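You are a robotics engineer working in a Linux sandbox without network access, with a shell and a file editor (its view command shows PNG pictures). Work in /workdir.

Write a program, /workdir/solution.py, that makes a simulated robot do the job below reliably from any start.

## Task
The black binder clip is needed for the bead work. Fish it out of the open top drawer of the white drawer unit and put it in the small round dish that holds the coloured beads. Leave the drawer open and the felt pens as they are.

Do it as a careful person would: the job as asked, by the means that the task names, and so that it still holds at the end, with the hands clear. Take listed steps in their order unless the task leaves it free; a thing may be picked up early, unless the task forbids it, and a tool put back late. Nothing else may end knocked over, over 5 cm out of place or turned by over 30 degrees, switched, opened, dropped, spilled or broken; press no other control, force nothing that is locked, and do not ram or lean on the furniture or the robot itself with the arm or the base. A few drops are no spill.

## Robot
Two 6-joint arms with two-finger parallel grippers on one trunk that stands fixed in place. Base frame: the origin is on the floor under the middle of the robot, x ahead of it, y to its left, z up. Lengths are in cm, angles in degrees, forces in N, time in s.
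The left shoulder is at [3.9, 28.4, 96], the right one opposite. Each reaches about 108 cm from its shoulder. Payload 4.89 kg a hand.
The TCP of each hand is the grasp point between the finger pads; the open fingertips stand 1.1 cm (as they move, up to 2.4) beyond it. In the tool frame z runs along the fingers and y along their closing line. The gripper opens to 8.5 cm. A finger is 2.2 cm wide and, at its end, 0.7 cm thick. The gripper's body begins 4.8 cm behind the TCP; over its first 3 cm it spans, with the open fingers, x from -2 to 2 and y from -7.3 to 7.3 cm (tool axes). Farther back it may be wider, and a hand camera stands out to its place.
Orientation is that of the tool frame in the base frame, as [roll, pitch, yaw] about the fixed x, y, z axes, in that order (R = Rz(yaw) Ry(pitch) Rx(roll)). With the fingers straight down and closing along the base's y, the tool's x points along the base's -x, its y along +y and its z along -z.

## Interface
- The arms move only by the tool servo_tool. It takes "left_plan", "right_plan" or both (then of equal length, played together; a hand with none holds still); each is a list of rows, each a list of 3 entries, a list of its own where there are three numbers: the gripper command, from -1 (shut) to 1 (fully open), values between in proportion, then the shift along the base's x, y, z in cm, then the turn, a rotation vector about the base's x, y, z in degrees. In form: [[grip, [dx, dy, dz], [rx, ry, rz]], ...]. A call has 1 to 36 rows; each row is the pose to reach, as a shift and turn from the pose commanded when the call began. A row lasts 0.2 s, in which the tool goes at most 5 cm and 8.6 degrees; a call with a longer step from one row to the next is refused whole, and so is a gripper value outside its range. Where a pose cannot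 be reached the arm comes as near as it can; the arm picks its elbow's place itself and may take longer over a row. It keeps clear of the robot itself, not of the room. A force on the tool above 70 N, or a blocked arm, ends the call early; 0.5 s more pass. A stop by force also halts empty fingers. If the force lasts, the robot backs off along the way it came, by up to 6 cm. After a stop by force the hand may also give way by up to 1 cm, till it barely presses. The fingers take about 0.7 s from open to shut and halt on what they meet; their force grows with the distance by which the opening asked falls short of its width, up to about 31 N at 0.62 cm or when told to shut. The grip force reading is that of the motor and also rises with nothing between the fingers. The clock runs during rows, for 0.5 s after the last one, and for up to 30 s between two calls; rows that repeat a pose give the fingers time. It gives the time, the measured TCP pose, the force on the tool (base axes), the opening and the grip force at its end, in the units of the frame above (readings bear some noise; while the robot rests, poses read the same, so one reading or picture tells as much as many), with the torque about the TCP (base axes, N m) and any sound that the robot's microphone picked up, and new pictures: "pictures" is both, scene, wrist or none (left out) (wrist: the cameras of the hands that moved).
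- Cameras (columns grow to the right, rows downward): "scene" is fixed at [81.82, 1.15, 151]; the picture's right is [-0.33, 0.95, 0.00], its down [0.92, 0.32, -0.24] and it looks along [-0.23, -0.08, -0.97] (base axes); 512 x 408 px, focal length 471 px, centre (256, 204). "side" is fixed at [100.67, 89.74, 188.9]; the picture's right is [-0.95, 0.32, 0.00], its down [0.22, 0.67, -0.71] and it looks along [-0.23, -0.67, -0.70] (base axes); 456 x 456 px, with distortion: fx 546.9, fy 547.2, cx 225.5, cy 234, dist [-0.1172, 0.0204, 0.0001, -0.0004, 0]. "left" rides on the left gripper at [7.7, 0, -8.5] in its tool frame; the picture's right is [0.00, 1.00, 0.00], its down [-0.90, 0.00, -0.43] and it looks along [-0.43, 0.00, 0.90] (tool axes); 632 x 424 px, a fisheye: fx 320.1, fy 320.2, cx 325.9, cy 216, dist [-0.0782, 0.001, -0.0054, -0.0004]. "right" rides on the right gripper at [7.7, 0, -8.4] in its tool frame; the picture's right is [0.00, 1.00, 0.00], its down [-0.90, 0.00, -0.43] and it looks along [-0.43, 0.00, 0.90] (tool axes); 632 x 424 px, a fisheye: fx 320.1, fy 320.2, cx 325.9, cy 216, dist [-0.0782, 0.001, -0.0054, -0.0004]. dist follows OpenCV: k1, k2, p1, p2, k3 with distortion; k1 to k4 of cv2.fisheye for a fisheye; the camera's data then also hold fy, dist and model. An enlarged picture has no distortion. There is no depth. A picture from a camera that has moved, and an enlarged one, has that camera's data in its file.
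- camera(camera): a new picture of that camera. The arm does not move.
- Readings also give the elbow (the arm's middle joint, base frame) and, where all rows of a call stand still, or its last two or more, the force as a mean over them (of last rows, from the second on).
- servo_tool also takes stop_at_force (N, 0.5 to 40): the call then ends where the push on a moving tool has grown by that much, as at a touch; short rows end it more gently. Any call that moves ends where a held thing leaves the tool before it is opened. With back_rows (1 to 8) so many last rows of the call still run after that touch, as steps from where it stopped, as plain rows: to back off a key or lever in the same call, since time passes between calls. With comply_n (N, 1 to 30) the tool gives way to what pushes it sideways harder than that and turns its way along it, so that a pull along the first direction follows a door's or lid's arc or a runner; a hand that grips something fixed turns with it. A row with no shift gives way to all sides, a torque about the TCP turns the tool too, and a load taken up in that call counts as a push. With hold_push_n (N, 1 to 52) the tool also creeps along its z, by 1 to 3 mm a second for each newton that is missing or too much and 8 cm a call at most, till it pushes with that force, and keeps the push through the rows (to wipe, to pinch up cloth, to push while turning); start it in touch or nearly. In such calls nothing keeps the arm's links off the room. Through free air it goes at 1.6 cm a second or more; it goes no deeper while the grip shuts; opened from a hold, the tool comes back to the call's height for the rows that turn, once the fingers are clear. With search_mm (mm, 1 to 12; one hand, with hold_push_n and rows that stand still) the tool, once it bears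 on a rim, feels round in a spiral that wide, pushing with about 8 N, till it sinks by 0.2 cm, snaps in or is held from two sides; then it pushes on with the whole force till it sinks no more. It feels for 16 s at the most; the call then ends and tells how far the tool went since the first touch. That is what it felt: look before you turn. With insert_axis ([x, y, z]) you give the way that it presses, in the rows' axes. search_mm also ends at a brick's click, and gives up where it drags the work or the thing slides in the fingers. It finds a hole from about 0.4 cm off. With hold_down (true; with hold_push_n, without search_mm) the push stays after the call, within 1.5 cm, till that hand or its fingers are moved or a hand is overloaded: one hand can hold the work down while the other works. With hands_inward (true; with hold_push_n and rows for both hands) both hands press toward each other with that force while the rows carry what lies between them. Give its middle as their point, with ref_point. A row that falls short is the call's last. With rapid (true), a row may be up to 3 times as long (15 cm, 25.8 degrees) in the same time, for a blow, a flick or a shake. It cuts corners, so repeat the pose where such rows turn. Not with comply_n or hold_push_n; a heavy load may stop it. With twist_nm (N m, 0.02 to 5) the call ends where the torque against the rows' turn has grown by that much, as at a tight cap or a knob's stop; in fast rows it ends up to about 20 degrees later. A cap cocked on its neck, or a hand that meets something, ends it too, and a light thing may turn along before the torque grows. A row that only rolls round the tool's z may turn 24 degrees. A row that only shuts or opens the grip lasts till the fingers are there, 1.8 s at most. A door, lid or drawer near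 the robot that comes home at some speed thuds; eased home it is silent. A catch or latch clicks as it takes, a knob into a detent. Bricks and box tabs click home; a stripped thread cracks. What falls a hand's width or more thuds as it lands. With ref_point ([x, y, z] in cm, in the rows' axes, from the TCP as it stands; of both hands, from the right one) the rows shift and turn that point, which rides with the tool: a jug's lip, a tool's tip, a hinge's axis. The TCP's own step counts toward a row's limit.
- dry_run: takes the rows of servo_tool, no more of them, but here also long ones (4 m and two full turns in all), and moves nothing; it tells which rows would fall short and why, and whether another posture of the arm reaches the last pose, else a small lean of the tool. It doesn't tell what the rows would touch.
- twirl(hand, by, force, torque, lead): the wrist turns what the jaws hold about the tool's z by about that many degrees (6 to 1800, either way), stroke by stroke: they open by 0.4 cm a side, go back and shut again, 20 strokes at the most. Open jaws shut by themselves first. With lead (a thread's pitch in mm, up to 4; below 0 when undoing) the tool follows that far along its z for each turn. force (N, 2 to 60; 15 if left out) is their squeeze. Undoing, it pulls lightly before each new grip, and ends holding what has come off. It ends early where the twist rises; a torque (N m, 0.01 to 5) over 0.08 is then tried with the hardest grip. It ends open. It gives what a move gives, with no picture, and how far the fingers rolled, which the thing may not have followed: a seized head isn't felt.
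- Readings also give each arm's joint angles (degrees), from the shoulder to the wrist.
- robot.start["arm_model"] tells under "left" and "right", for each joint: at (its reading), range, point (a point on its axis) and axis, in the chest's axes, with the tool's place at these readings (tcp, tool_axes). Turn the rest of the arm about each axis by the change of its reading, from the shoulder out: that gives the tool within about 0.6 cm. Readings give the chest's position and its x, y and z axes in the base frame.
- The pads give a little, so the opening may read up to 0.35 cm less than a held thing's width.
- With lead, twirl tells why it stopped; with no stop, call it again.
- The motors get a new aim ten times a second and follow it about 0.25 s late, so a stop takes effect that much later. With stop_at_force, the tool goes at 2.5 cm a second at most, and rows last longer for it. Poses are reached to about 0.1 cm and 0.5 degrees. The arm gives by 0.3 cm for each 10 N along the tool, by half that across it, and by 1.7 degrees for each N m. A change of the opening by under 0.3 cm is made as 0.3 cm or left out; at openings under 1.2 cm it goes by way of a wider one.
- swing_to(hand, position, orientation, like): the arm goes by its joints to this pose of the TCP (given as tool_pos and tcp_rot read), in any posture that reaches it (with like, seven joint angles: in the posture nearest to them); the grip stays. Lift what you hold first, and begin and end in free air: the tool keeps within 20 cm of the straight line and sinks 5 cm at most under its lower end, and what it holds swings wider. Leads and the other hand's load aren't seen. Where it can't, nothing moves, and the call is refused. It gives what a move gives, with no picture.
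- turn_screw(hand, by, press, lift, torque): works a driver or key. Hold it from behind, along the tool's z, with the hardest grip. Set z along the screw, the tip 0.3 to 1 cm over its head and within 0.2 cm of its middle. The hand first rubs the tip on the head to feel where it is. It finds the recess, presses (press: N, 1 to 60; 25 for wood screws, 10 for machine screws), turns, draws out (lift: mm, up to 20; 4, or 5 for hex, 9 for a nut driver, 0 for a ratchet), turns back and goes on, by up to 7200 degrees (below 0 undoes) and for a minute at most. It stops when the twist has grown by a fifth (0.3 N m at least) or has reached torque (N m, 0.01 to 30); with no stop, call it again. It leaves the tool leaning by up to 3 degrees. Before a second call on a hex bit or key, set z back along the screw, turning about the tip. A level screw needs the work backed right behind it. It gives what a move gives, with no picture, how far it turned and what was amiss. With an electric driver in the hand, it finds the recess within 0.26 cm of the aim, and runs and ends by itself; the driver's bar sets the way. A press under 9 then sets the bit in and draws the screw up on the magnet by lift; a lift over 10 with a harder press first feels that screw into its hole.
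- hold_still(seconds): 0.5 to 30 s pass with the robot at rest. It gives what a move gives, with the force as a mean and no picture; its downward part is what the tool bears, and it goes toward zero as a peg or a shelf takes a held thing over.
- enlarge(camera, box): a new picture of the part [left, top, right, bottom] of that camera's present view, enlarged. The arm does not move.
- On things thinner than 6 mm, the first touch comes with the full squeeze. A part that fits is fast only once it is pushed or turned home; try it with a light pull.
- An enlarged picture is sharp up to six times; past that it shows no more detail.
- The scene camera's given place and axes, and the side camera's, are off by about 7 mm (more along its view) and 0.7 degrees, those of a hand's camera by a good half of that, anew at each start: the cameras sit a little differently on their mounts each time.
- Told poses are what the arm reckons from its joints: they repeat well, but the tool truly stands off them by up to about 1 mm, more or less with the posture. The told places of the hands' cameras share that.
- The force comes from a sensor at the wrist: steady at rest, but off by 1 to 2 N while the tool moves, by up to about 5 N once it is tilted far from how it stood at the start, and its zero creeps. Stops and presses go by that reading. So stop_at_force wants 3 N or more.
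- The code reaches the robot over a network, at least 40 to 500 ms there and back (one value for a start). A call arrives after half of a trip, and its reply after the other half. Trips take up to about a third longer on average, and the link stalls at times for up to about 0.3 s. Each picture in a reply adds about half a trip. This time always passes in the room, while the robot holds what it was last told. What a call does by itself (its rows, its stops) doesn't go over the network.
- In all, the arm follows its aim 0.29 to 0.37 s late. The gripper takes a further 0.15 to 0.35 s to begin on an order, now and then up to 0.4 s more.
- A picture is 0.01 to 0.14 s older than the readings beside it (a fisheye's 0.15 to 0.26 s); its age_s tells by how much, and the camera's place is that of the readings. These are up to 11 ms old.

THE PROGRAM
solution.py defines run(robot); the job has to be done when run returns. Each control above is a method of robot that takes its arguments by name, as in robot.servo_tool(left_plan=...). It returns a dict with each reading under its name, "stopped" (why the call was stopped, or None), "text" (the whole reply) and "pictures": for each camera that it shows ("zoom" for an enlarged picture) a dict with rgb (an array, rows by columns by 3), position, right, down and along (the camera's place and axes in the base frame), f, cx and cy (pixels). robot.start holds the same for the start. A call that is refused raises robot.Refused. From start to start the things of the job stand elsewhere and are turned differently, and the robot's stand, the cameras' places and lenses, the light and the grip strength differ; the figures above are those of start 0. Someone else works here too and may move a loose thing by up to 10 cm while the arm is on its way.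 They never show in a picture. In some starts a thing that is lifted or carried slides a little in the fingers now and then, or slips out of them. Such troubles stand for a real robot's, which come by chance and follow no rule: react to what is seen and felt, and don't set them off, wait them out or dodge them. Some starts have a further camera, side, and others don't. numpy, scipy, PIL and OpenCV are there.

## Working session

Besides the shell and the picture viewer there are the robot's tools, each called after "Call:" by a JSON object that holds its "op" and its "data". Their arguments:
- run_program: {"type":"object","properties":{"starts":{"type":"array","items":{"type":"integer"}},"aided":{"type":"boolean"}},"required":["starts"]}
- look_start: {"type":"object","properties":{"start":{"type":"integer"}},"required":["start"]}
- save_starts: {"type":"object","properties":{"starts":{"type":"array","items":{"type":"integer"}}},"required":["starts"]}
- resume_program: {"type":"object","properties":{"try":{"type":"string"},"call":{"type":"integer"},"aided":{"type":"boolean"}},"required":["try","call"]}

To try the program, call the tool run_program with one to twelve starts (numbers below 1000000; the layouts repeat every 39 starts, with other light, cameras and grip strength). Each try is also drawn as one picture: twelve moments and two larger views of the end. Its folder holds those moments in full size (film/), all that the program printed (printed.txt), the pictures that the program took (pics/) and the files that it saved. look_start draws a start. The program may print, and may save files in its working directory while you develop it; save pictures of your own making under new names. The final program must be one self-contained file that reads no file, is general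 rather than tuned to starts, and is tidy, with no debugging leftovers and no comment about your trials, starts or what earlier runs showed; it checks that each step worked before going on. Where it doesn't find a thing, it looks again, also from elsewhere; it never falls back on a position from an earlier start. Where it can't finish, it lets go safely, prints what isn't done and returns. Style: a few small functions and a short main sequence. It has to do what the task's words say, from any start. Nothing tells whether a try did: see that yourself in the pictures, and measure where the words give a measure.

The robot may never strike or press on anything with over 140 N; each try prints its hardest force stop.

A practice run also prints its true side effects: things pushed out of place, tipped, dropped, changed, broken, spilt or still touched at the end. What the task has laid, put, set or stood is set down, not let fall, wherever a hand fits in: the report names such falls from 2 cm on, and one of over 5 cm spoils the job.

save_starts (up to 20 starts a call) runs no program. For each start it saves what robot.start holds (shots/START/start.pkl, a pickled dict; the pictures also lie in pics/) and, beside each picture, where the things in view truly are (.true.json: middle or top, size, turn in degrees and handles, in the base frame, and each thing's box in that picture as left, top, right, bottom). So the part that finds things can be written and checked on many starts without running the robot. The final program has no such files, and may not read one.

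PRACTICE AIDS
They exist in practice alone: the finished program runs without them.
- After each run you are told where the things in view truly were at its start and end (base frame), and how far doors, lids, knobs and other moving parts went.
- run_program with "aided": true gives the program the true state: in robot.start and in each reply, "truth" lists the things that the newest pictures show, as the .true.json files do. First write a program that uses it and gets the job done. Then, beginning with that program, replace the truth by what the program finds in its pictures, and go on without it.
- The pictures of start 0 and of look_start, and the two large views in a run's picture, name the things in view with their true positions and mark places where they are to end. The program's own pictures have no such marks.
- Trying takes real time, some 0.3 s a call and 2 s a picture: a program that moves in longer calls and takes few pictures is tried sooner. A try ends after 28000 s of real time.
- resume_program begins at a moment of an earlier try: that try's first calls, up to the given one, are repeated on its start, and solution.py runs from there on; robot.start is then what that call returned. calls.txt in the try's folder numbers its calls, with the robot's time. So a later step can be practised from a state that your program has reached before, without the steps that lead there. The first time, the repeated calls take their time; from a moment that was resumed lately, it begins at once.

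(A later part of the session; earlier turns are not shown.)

View /workdir/m1.png

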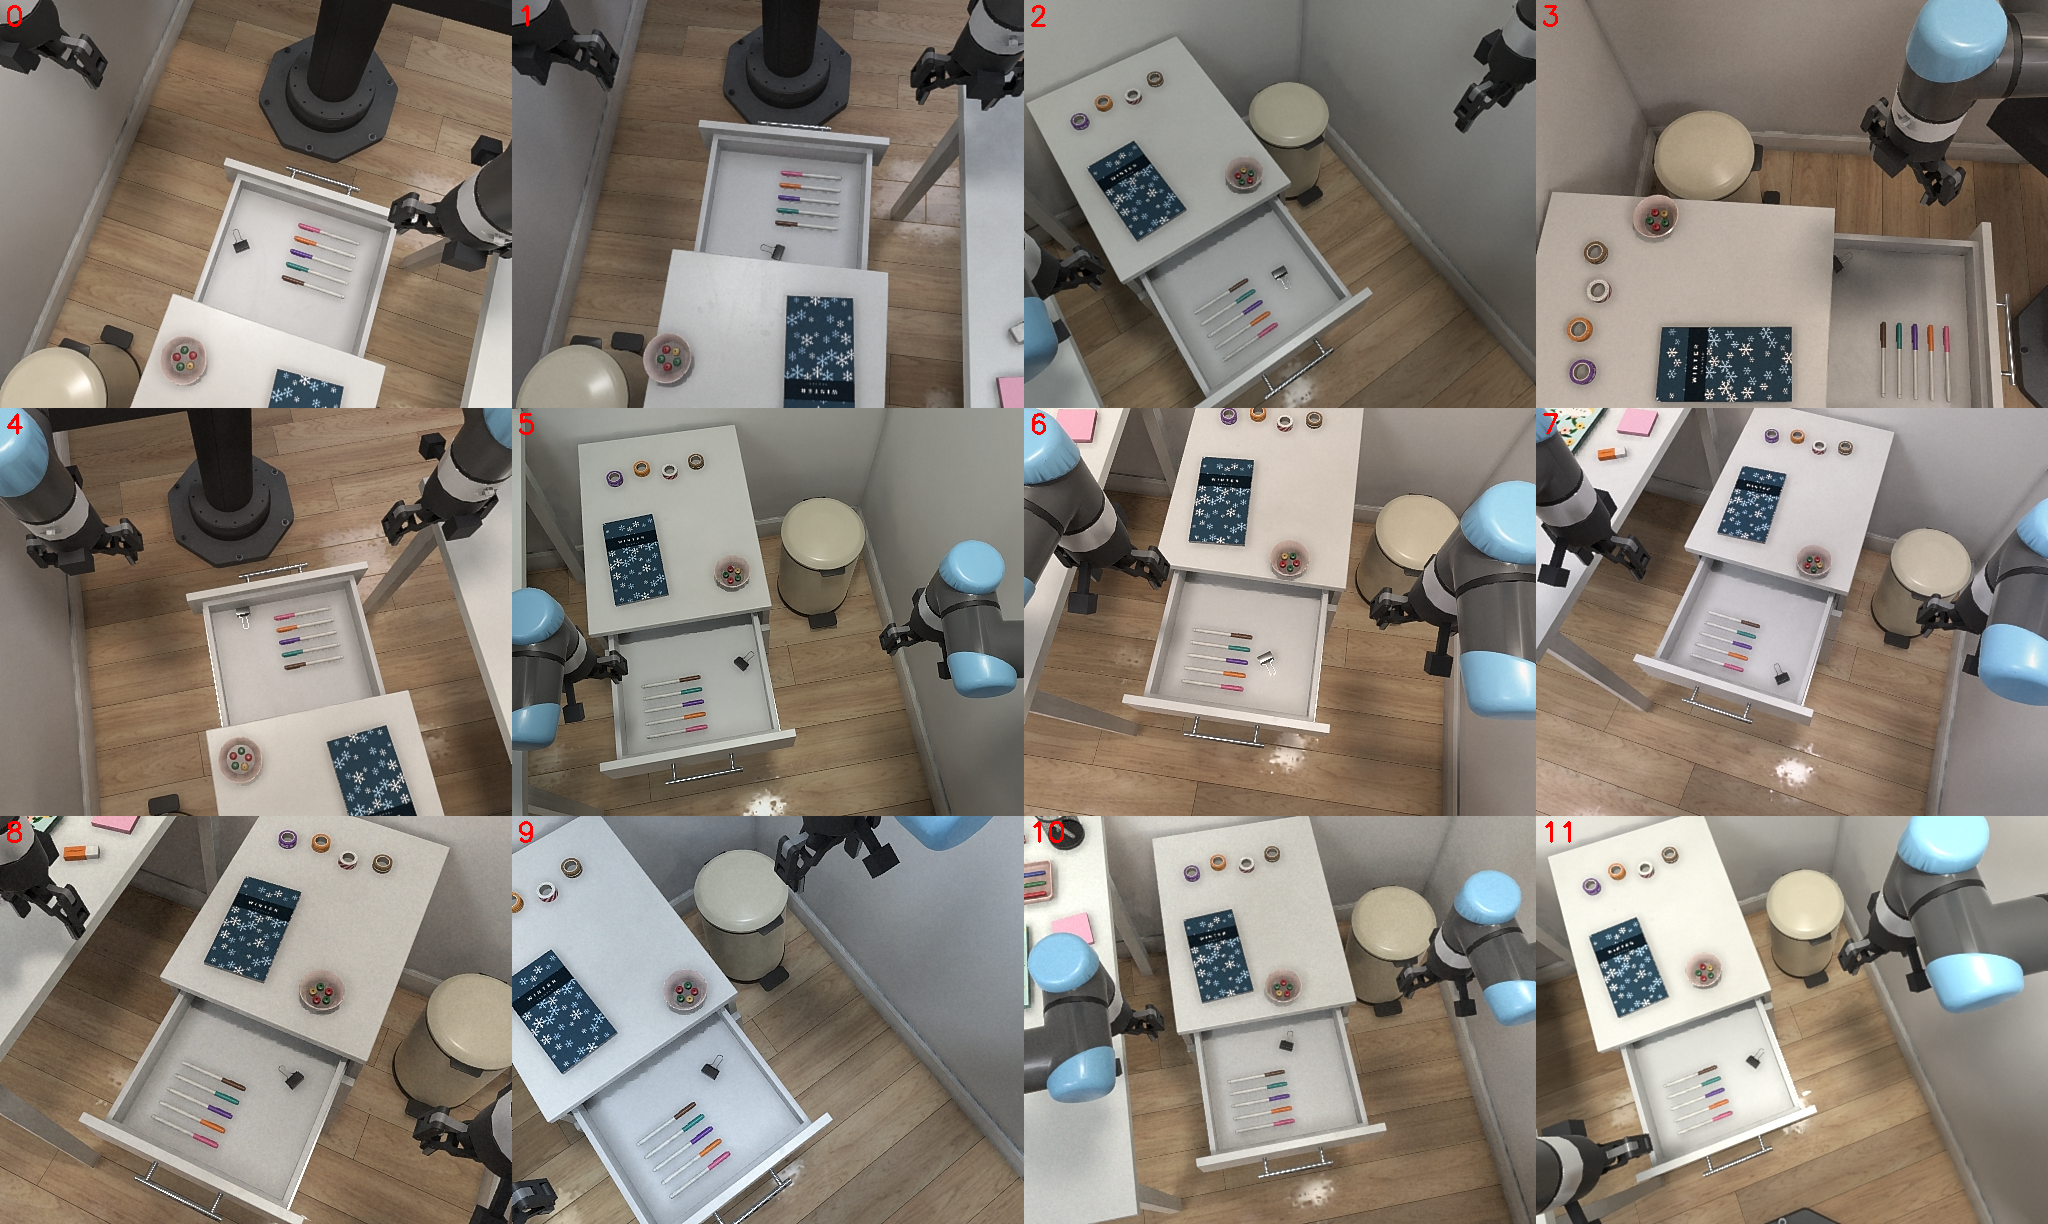

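View /workdir/m2.png

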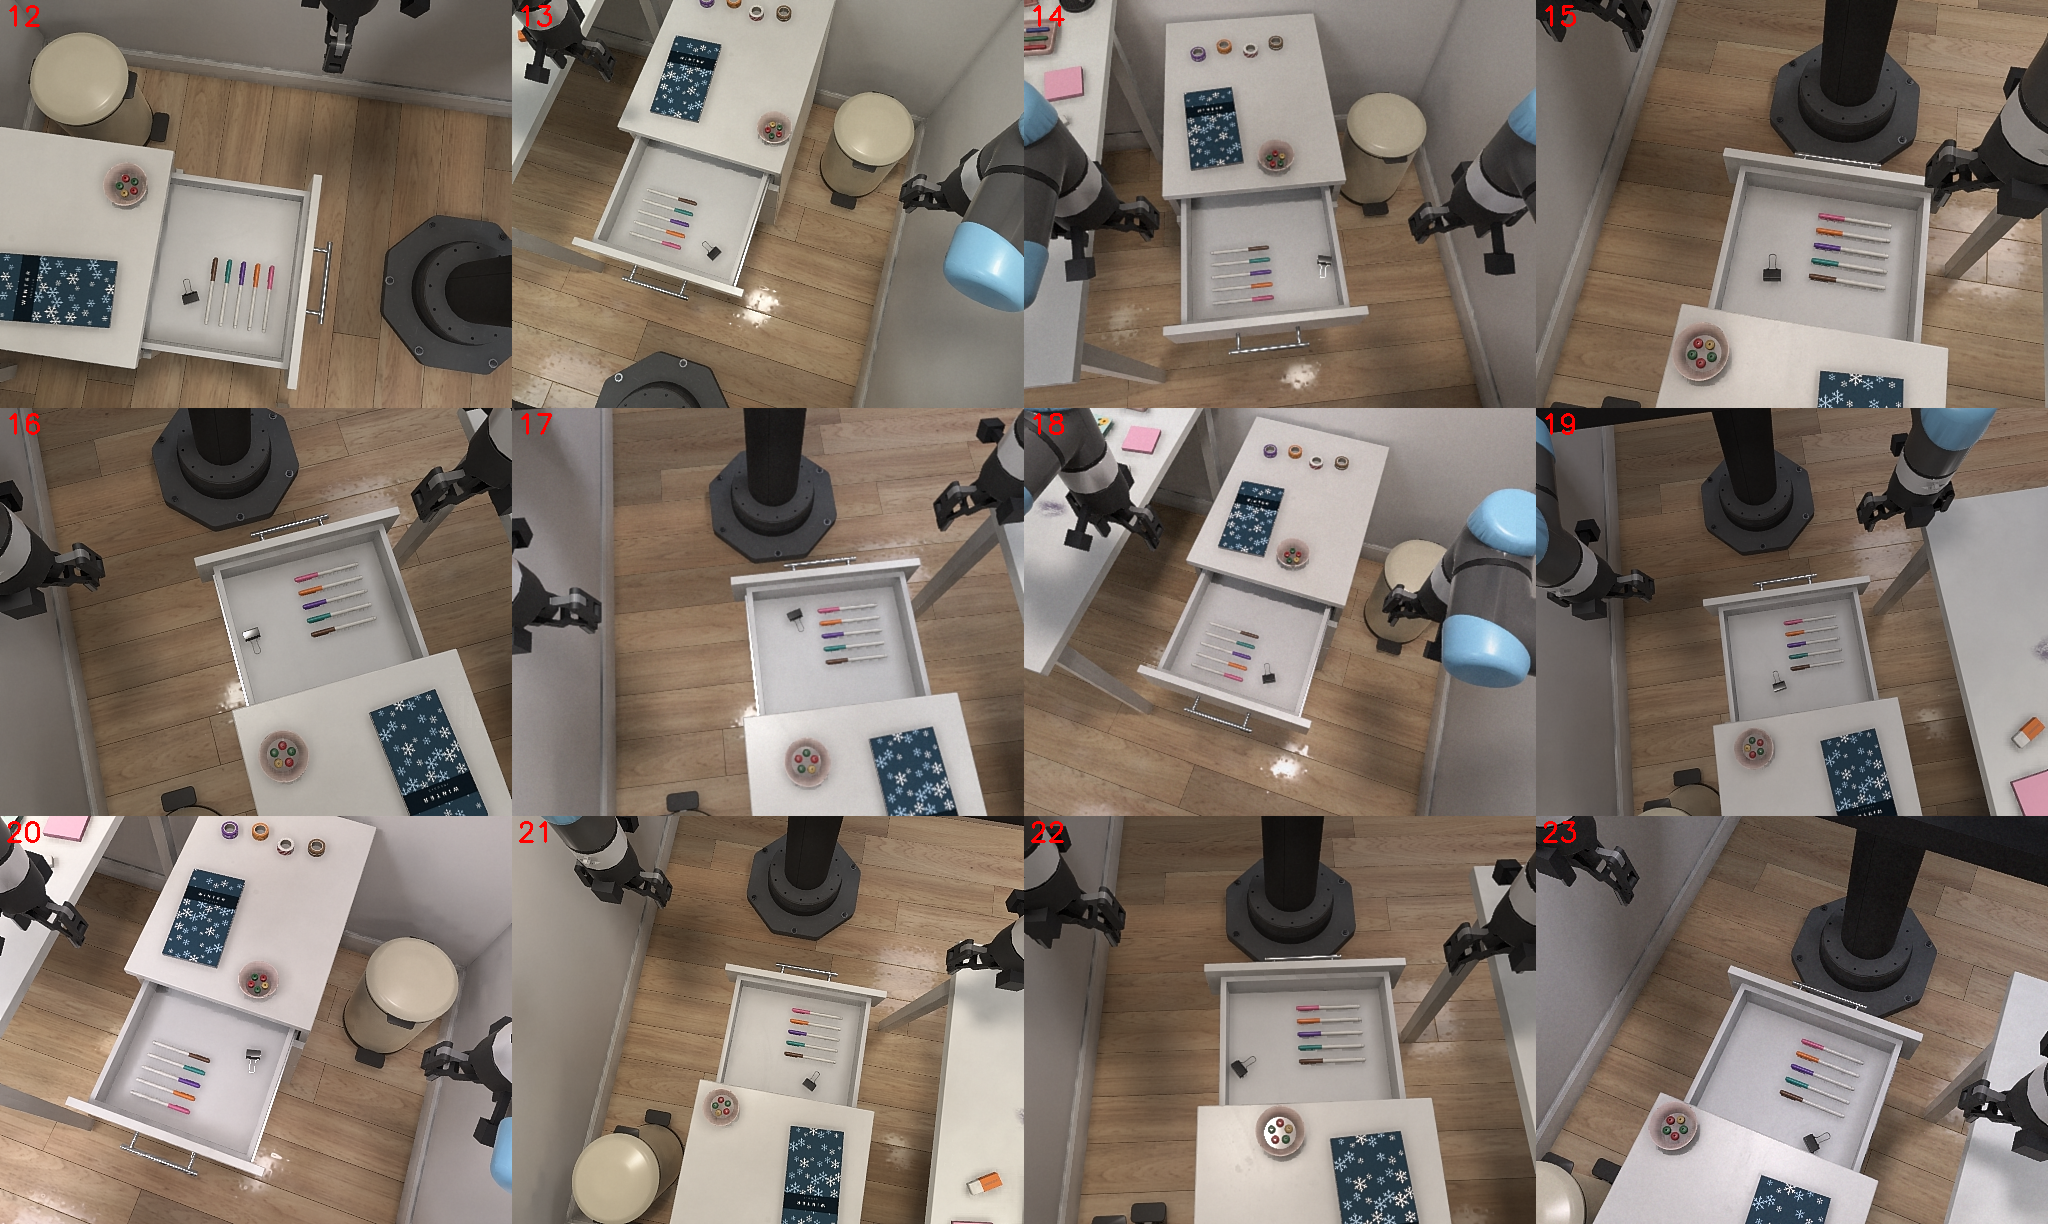

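View /workdir/m3.png

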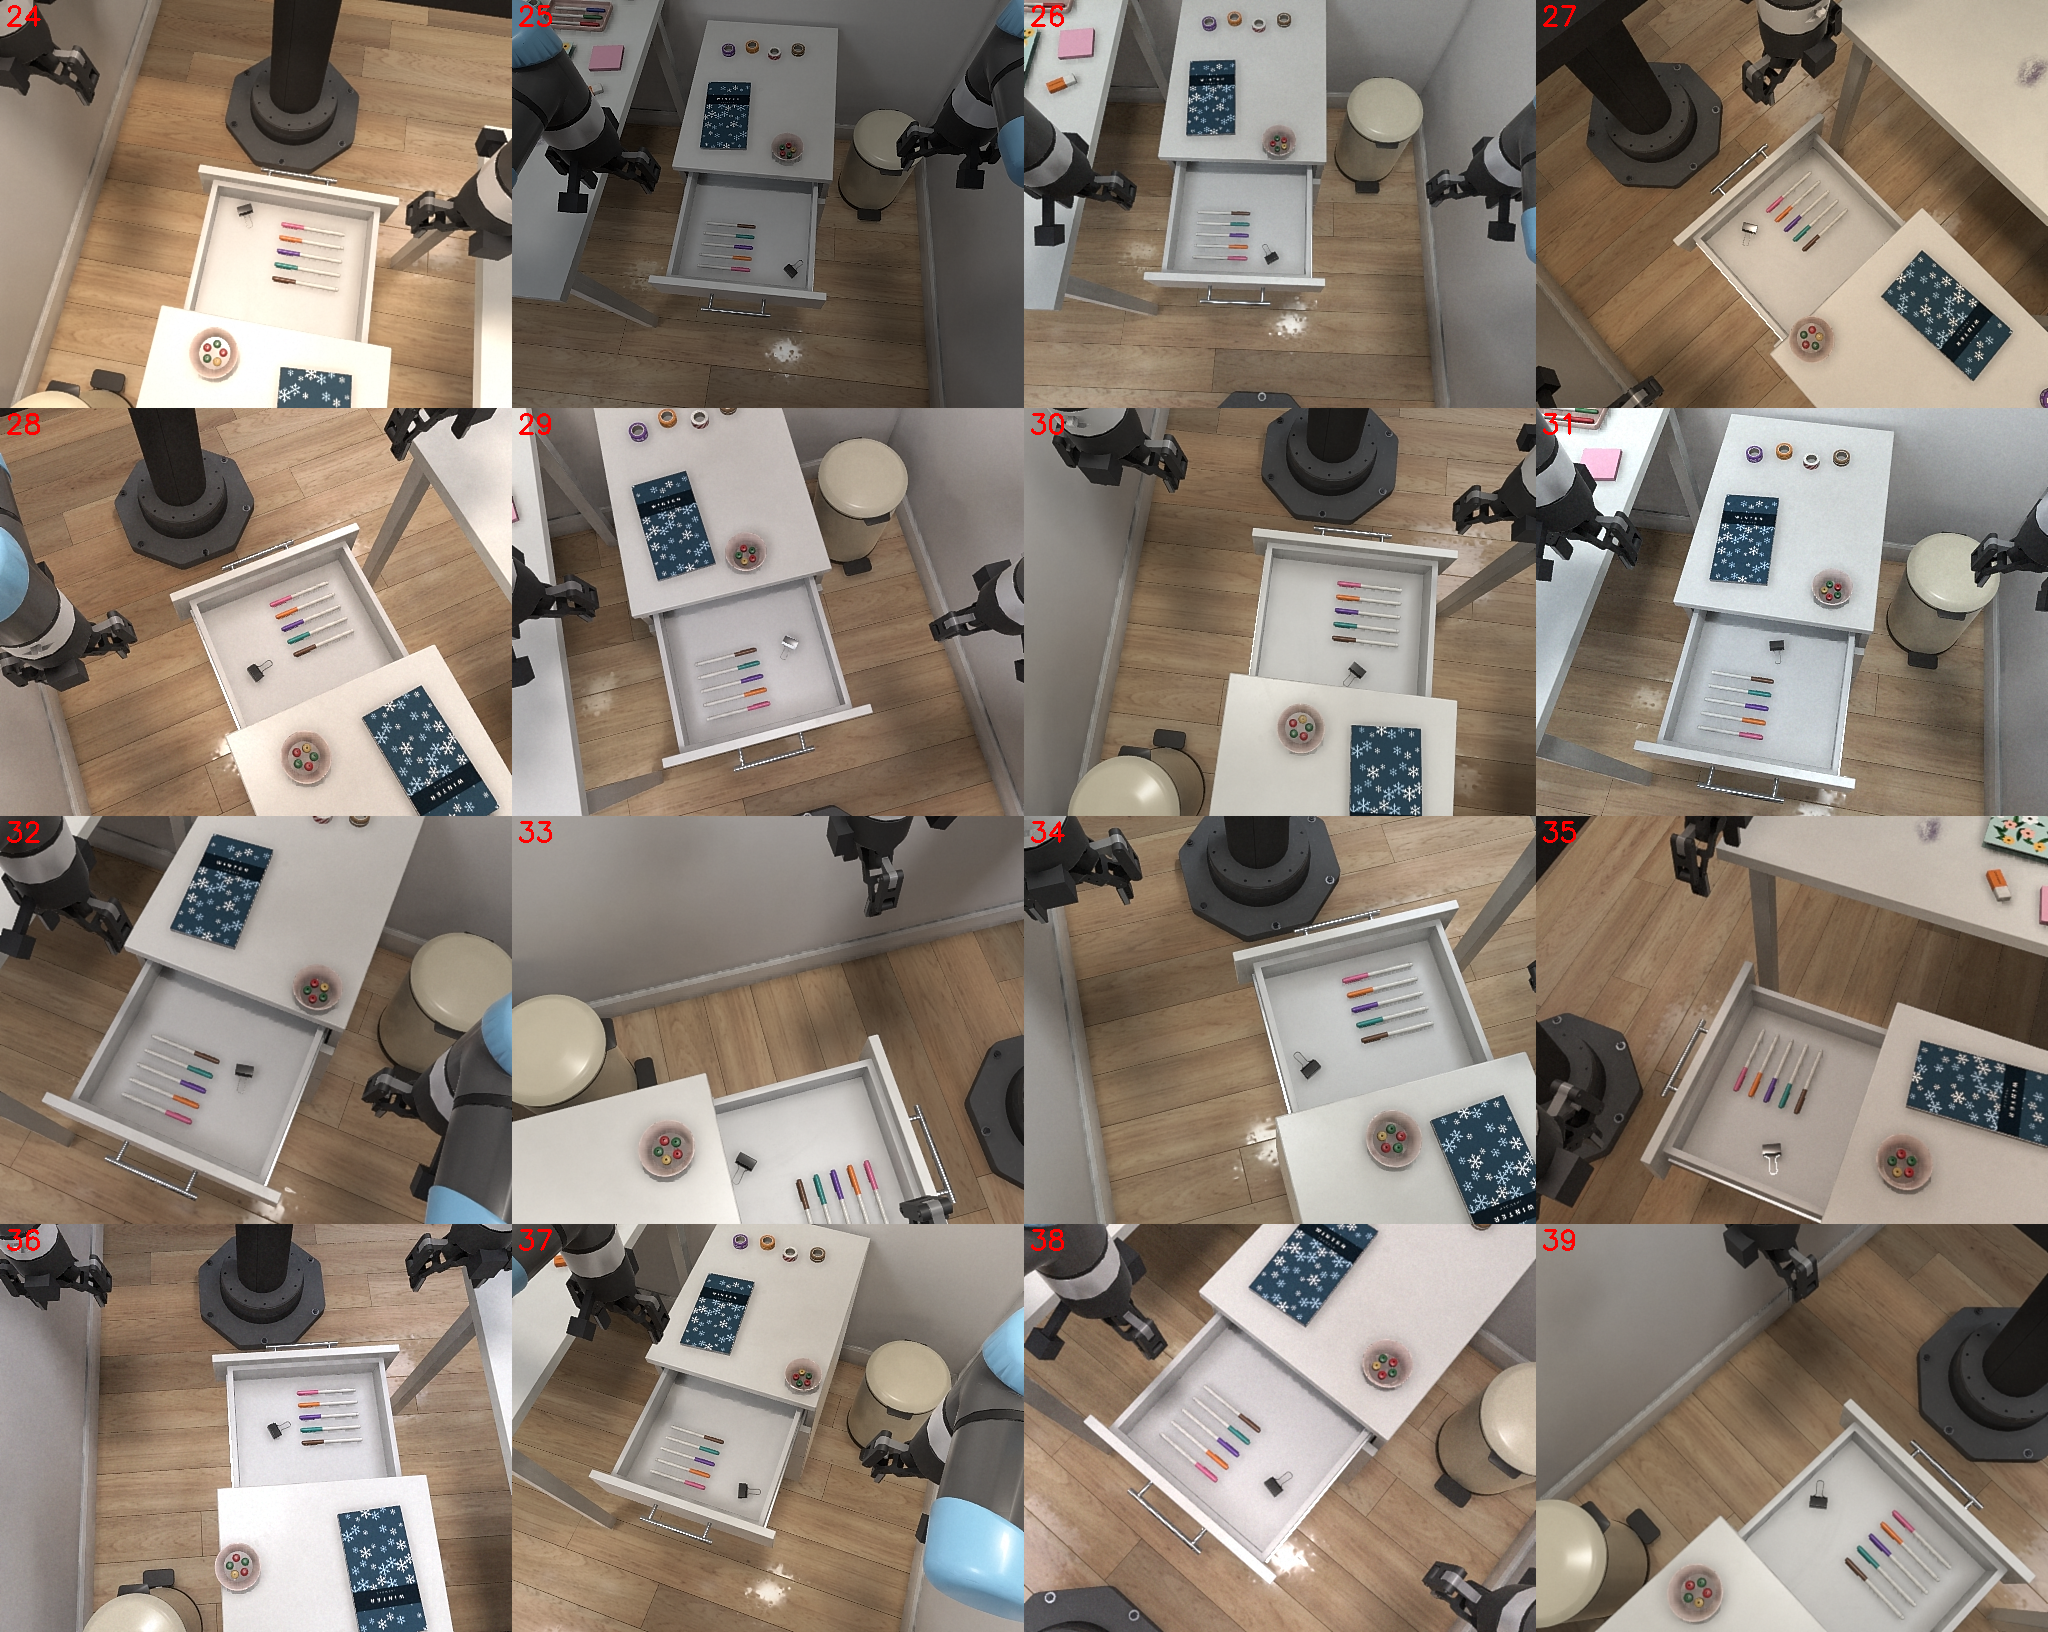

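```bash
cd /workdir; cat > solution.py <<'E'
import numpy as np, pickle
from scipy.spatial.transform import Rotation as Rot
def run(robot):
    st=robot.start; n=[0]
    T={t['name']:t for t in st['truth']} if isinstance(st['truth'],list) else st['truth']
    print(st['truth'])
    pos=np.array(st['right_tool_pos']); R=Rot.from_euler('xyz',st['right_tcp_rot'],degrees=True)
    log=[]
    def go(p,rpy,g=1):
        nonlocal pos,R
        R2=Rot.from_euler('xyz',rpy,degrees=True)
        d=np.array(p)-pos; rv=(R2*R.inv()).as_rotvec(degrees=True)
        k=int(max(np.linalg.norm(d)/3,np.linalg.norm(rv)/6))+1
        rows=[[g,list(d*(i+1)/k),list(rv*(i+1)/k)] for i in range(k)]
        rows+=[rows[-1]]*2
        r=robot.servo_tool(right_plan=rows,pictures='wrist')
        pos=np.array(p,float);R=R2; print(r['text']); log.append(r); return r
    c=np.array(T['binder clip']['centre']); b=np.array(T['bead dish']['top'])
    go([65,-5,78],[180,0,180])
    go([c[0],c[1],66],[180,0,180])
    log.append(robot.enlarge(camera='right',box=[226,130,426,330]))
    go([c[0],c[1]+3,58],[180,0,180],0.2)
    log.append(robot.enlarge(camera='right',box=[176,130,376,330]))
    go([c[0],c[1]+3,75],[180,0,180],0.2)
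    log.append(robot.enlarge(camera='scene',box=[200,200,286,286]))
    log.append(robot.enlarge(camera='scene',box=[140,320,226,406]))
    log.append(robot.enlarge(camera='side',box=[110,275,186,351]))
    go([b[0]-5,b[1],75],[180,0,180])
    go([b[0]-4,b[1],68],[180,0,180])
    go([b[0]-4,b[1],68],[180,0,180],-0.3)
    go([b[0]-4,b[1],68],[180,0,180],-1)
    go([b[0]-8,b[1],70],[180,30,180],1)
    log.append(robot.camera(camera='side'))
    pickle.dump(log,open('log.pkl','wb'))
E
```

```text
(no output)
```

Call:
{"op": "run_program", "data": {"starts": [0], "aided": true}}

```text
start 0: the program ran to its end; ended at 22 s after 15 calls; force stops 0; side effects: none; picture: runs/003_start0/film.png
truly, at the start (base frame, cm): binder clip middle [65.2, -8.3, 49.9], turned 129.0 degrees; bead dish top [90.9, -9.4, 60.4], turned -84.0 degrees; eraser middle [90.0, 44.0, 75.6], turned -60.0 degrees; purple felt pen middle [63.8, 10.3, 49.5], turned -168.0 degrees; orange felt pen middle [60.8, 10.3, 49.5], turned -168.0 degrees; teal felt pen middle [66.8, 10.3, 49.5], turned -168.0 degrees; pink felt pen middle [57.8, 10.3, 49.5], turned -168.0 degrees; brown felt pen middle [69.8, 10.3, 49.5], turned -168.0 degrees; top drawer unit drawer middle [70.8, 5.0, 50.3], slid to 30.0 (shut 0.0, open 45.5); purple felt pen cap middle [63.9, 5.5, 49.5], turned -170.0 degrees; orange felt pen cap middle [60.9, 5.5, 49.5], turned -170.0 degrees; teal felt pen cap middle [66.9, 5.5, 49.5], turned -170.0 degrees; pink felt pen cap middle [57.9, 5.5, 49.5], turned -170.0 degrees
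truly, at the end (base frame, cm): binder clip middle [65.2, -8.3, 49.9], turned 129.0 degrees; bead dish top [90.9, -9.4, 60.4], turned -84.0 degrees; wooden bead middle [89.5, -10.0, 61.0], turned -84.0 degrees; wooden bead middle [89.9, -8.3, 61.0], turned -84.0 degrees; bead dish middle [90.9, -9.4, 61.6], turned -84.0 degrees; wooden bead middle [91.1, -11.0, 61.0], turned -84.0 degrees; wooden bead middle [91.7, -8.1, 61.0], turned -84.0 degrees; wooden bead middle [92.4, -9.7, 61.0], turned -84.0 degrees; top drawer unit drawer middle [70.8, 5.0, 50.3], slid to 30.0 (shut 0.0, open 45.5); brown felt pen cap middle [69.9, 5.5, 49.5], turned -170.0 degrees; cover of the winter sticker book middle [98.0, 14.0, 61.0], turned to -0.0 degrees (shut 0.0, open 183.0); winter sticker book middle [98.0, 14.0, 60.5], turned -86.0 degrees; teal felt pen cap middle [66.9, 5.5, 49.5], turned -170.0 degrees; purple felt pen cap middle [63.9, 5.5, 49.5], turned -170.0 degrees; brown felt pen middle [69.8, 10.3, 49.5], turned -168.0 degrees; teal felt pen middle [66.8, 10.3, 49.5], turned -168.0 degrees
truly, parts that move: top drawer unit drawer slides from 0 (shut) to 455 (open) mm: 300 at the start, 300 to 300 on the way, 300 at the end; cover of the winter sticker book turns from 0 (shut) to 183 (open) degrees: -0 at the start, -0 to -0 on the way, -0 at the end
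ool_pos: [63.39, 19.73, 91.58]
left_tcp_rot: [180.0, 0.0, -180.0]
left_contact_force: [0.0, -0.1, -0.1]
left_mean force: [-0.11, -0.13, -0.01]
left_wrist_torque: [0.02, 0.0, 0.0]
left_grip_width: 8.53
left_gripper_force: 0.1
left_joint angles: [8.6, 22.2, 0.0, 97.6, 119.9, 90.0, 8.6]
left_elbow: [21.79, 38.9, 135.3]
right_tool_pos: [86.89, -9.44, 68.01]
right_tcp_rot: [-179.9, 0.0, -179.9]
right_contact_force: [0.2, 0.6, 0.7]
right_mean force: [0.07, 0.49, 0.46]
right_wrist_torque: [-0.07, 0.04, 0.01]
right_grip_width: 2.96
right_gripper_force: 0.0
right_joint angles: [13.1, 72.7, 0.0, 42.0, 114.7, 90.1, 13.1]
right_elbow: [45.42, -32.1, 108.6]
right joints allow a turn about the tool's z of: [160.0, -180.0]
chest position: [0.01, -0.02, 96.0]
chest axes: [[1.0, 0.0, 0.0], [0.0, 1.0, 0.0], [0.0, 0.0, 1.0]]
time_s: 19.3
left_tool_pos: [63.39, 19.73, 91.58]
left_tcp_rot: [180.0, 0.0, -180.0]
left_contact_force: [-0.4, -0.2, 0.1]
left_mean force: [-0.12, -0.14, 0.0]
left_wrist_torque: [0.04, -0.05, -0.01]
left_grip_width: 8.53
left_gripper_force: 0.1
left_joint angles: [8.6, 22.2, 0.0, 97.6, 119.9, 90.0, 8.6]
left_elbow: [21.79, 38.9, 135.3]
right_tool_pos: [86.89, -9.44, 68.01]
right_tcp_rot: [-179.9, 0.0, -179.9]
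right_contact_force: [0.1, 0.8, 0.5]
right_mean force: [0.04, 0.5, 0.49]
right_wrist_torque: [-0.11, 0.02, 0.01]
right_grip_width: 0.0
right_gripper_force: 24.3
right_joint angles: [13.1, 72.7, 0.0, 42.0, 114.7, 90.1, 13.1]
right_elbow: [45.42, -32.1, 108.6]
right joints allow a turn about the tool's z of: [160.0, -180.0]
chest position: [0.01, -0.02, 96.0]
chest axes: [[1.0, 0.0, 0.0], [0.0, 1.0, 0.0], [0.0, 0.0, 1.0]]
time_s: 21.5
left_tool_pos: [63.38, 19.73, 91.58]
left_tcp_rot: [180.0, 0.0, -180.0]
left_contact_force: [0.1, -0.2, 0.1]
left_mean force: [-0.04, -0.18, -0.02]
left_wrist_torque: [0.03, 0.03, 0.0]
left_grip_width: 8.53
left_gripper_force: 0.0
left_joint angles: [8.6, 22.2, 0.0, 97.6, 119.9, 90.0, 8.6]
left_elbow: [21.79, 38.9, 135.3]
right_tool_pos: [82.91, -9.39, 70.05]
right_tcp_rot: [-179.9, 30.0, -179.7]
right_contact_force: [-0.8, 0.4, 1.4]
right_mean force: [-0.83, 0.18, 2.06]
right_wrist_torque: [-0.04, -0.02, -0.03]
right_grip_width: 8.53
right_gripper_force: 0.1
right_joint angles: [16.1, 61.6, 0.0, 78.5, 169.0, 98.0, 13.8]
right_elbow: [41.71, -31.01, 116.21]
right joints allow a turn about the tool's z of: [160.0, -190.0]
chest position: [0.01, -0.02, 96.0]
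chest axes: [[1.0, 0.0, 0.0], [0.0, 1.0, 0.0], [0.0, 0.0, 1.0]]
```

```bash
cd /workdir; ls runs/003_start0 runs/003_start0/pics; cat runs/003_start0/calls.txt | cut -c1-200; cat > grid.py <<'E'
import sys,cv2,numpy as np
# grid.py out cols W files...
out,cols,W=sys.argv[1],int(sys.argv[2]),int(sys.argv[3]); ims=[]
for f in sys.argv[4:]:
    im=cv2.imread(f); s=W/im.shape[1]; im=cv2.resize(im,None,fx=s,fy=s,interpolation=cv2.INTER_AREA if s<1 else cv2.INTER_CUBIC)[:,:W]
    cv2.putText(im,'/'.join(f.split('/')[-3:]).replace('/pics','')[:-4],(3,14),0,0.45,(0,0,255),1); ims.append(im)
rows=[]
for i in range(0,len(ims),cols):
    r=ims[i:i+cols]; H=max(x.shape[0] for x in r); row=np.zeros((H,W*cols,3),np.uint8)
    for j,x in enumerate(r): row[:x.shape[0],j*W:j*W+x.shape[1]]=x
    rows.append(row)
cv2.imwrite(out,np.vstack(rows))
E
python3 grid.py m.png 3 632 $(ls runs/003_start0/pics/*.png | grep -v 000_)
```

```text
runs/003_start0:
calls.txt
film
film.png
log.pkl
pics
printed.txt
solution.py

runs/003_start0/pics:
000_left.json
000_left.png
000_right.json
000_right.png
000_scene.json
000_scene.png
000_side.json
000_side.png
001_right.json
001_right.png
002_right.json
002_right.png
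004_zoom.json
004_zoom.png
005_right.json
005_right.png
006_zoom.json
006_zoom.png
007_right.json
007_right.png
008_zoom.json
008_zoom.png
009_zoom.json
009_zoom.png
010_zoom.json
010_zoom.png
011_right.json
011_right.png
013_right.json
013_right.png
014_right.json
014_right.png
015_right.json
015_right.png
017_right.json
017_right.png
018_side.json
018_side.png
1 3.5 s servo_tool
2 5.7 s servo_tool
3 5.9 s enlarge
4 7.6 s servo_tool
5 7.8 s enlarge
6 10.2 s servo_tool
7 10.3 s enlarge
8 10.5 s enlarge
9 10.6 s enlarge
10 13.4 s servo_tool
11 15.1 s servo_tool
12 17.3 s servo_tool
13 19.3 s servo_tool
14 21.5 s servo_tool
15 21.6 s camera
```

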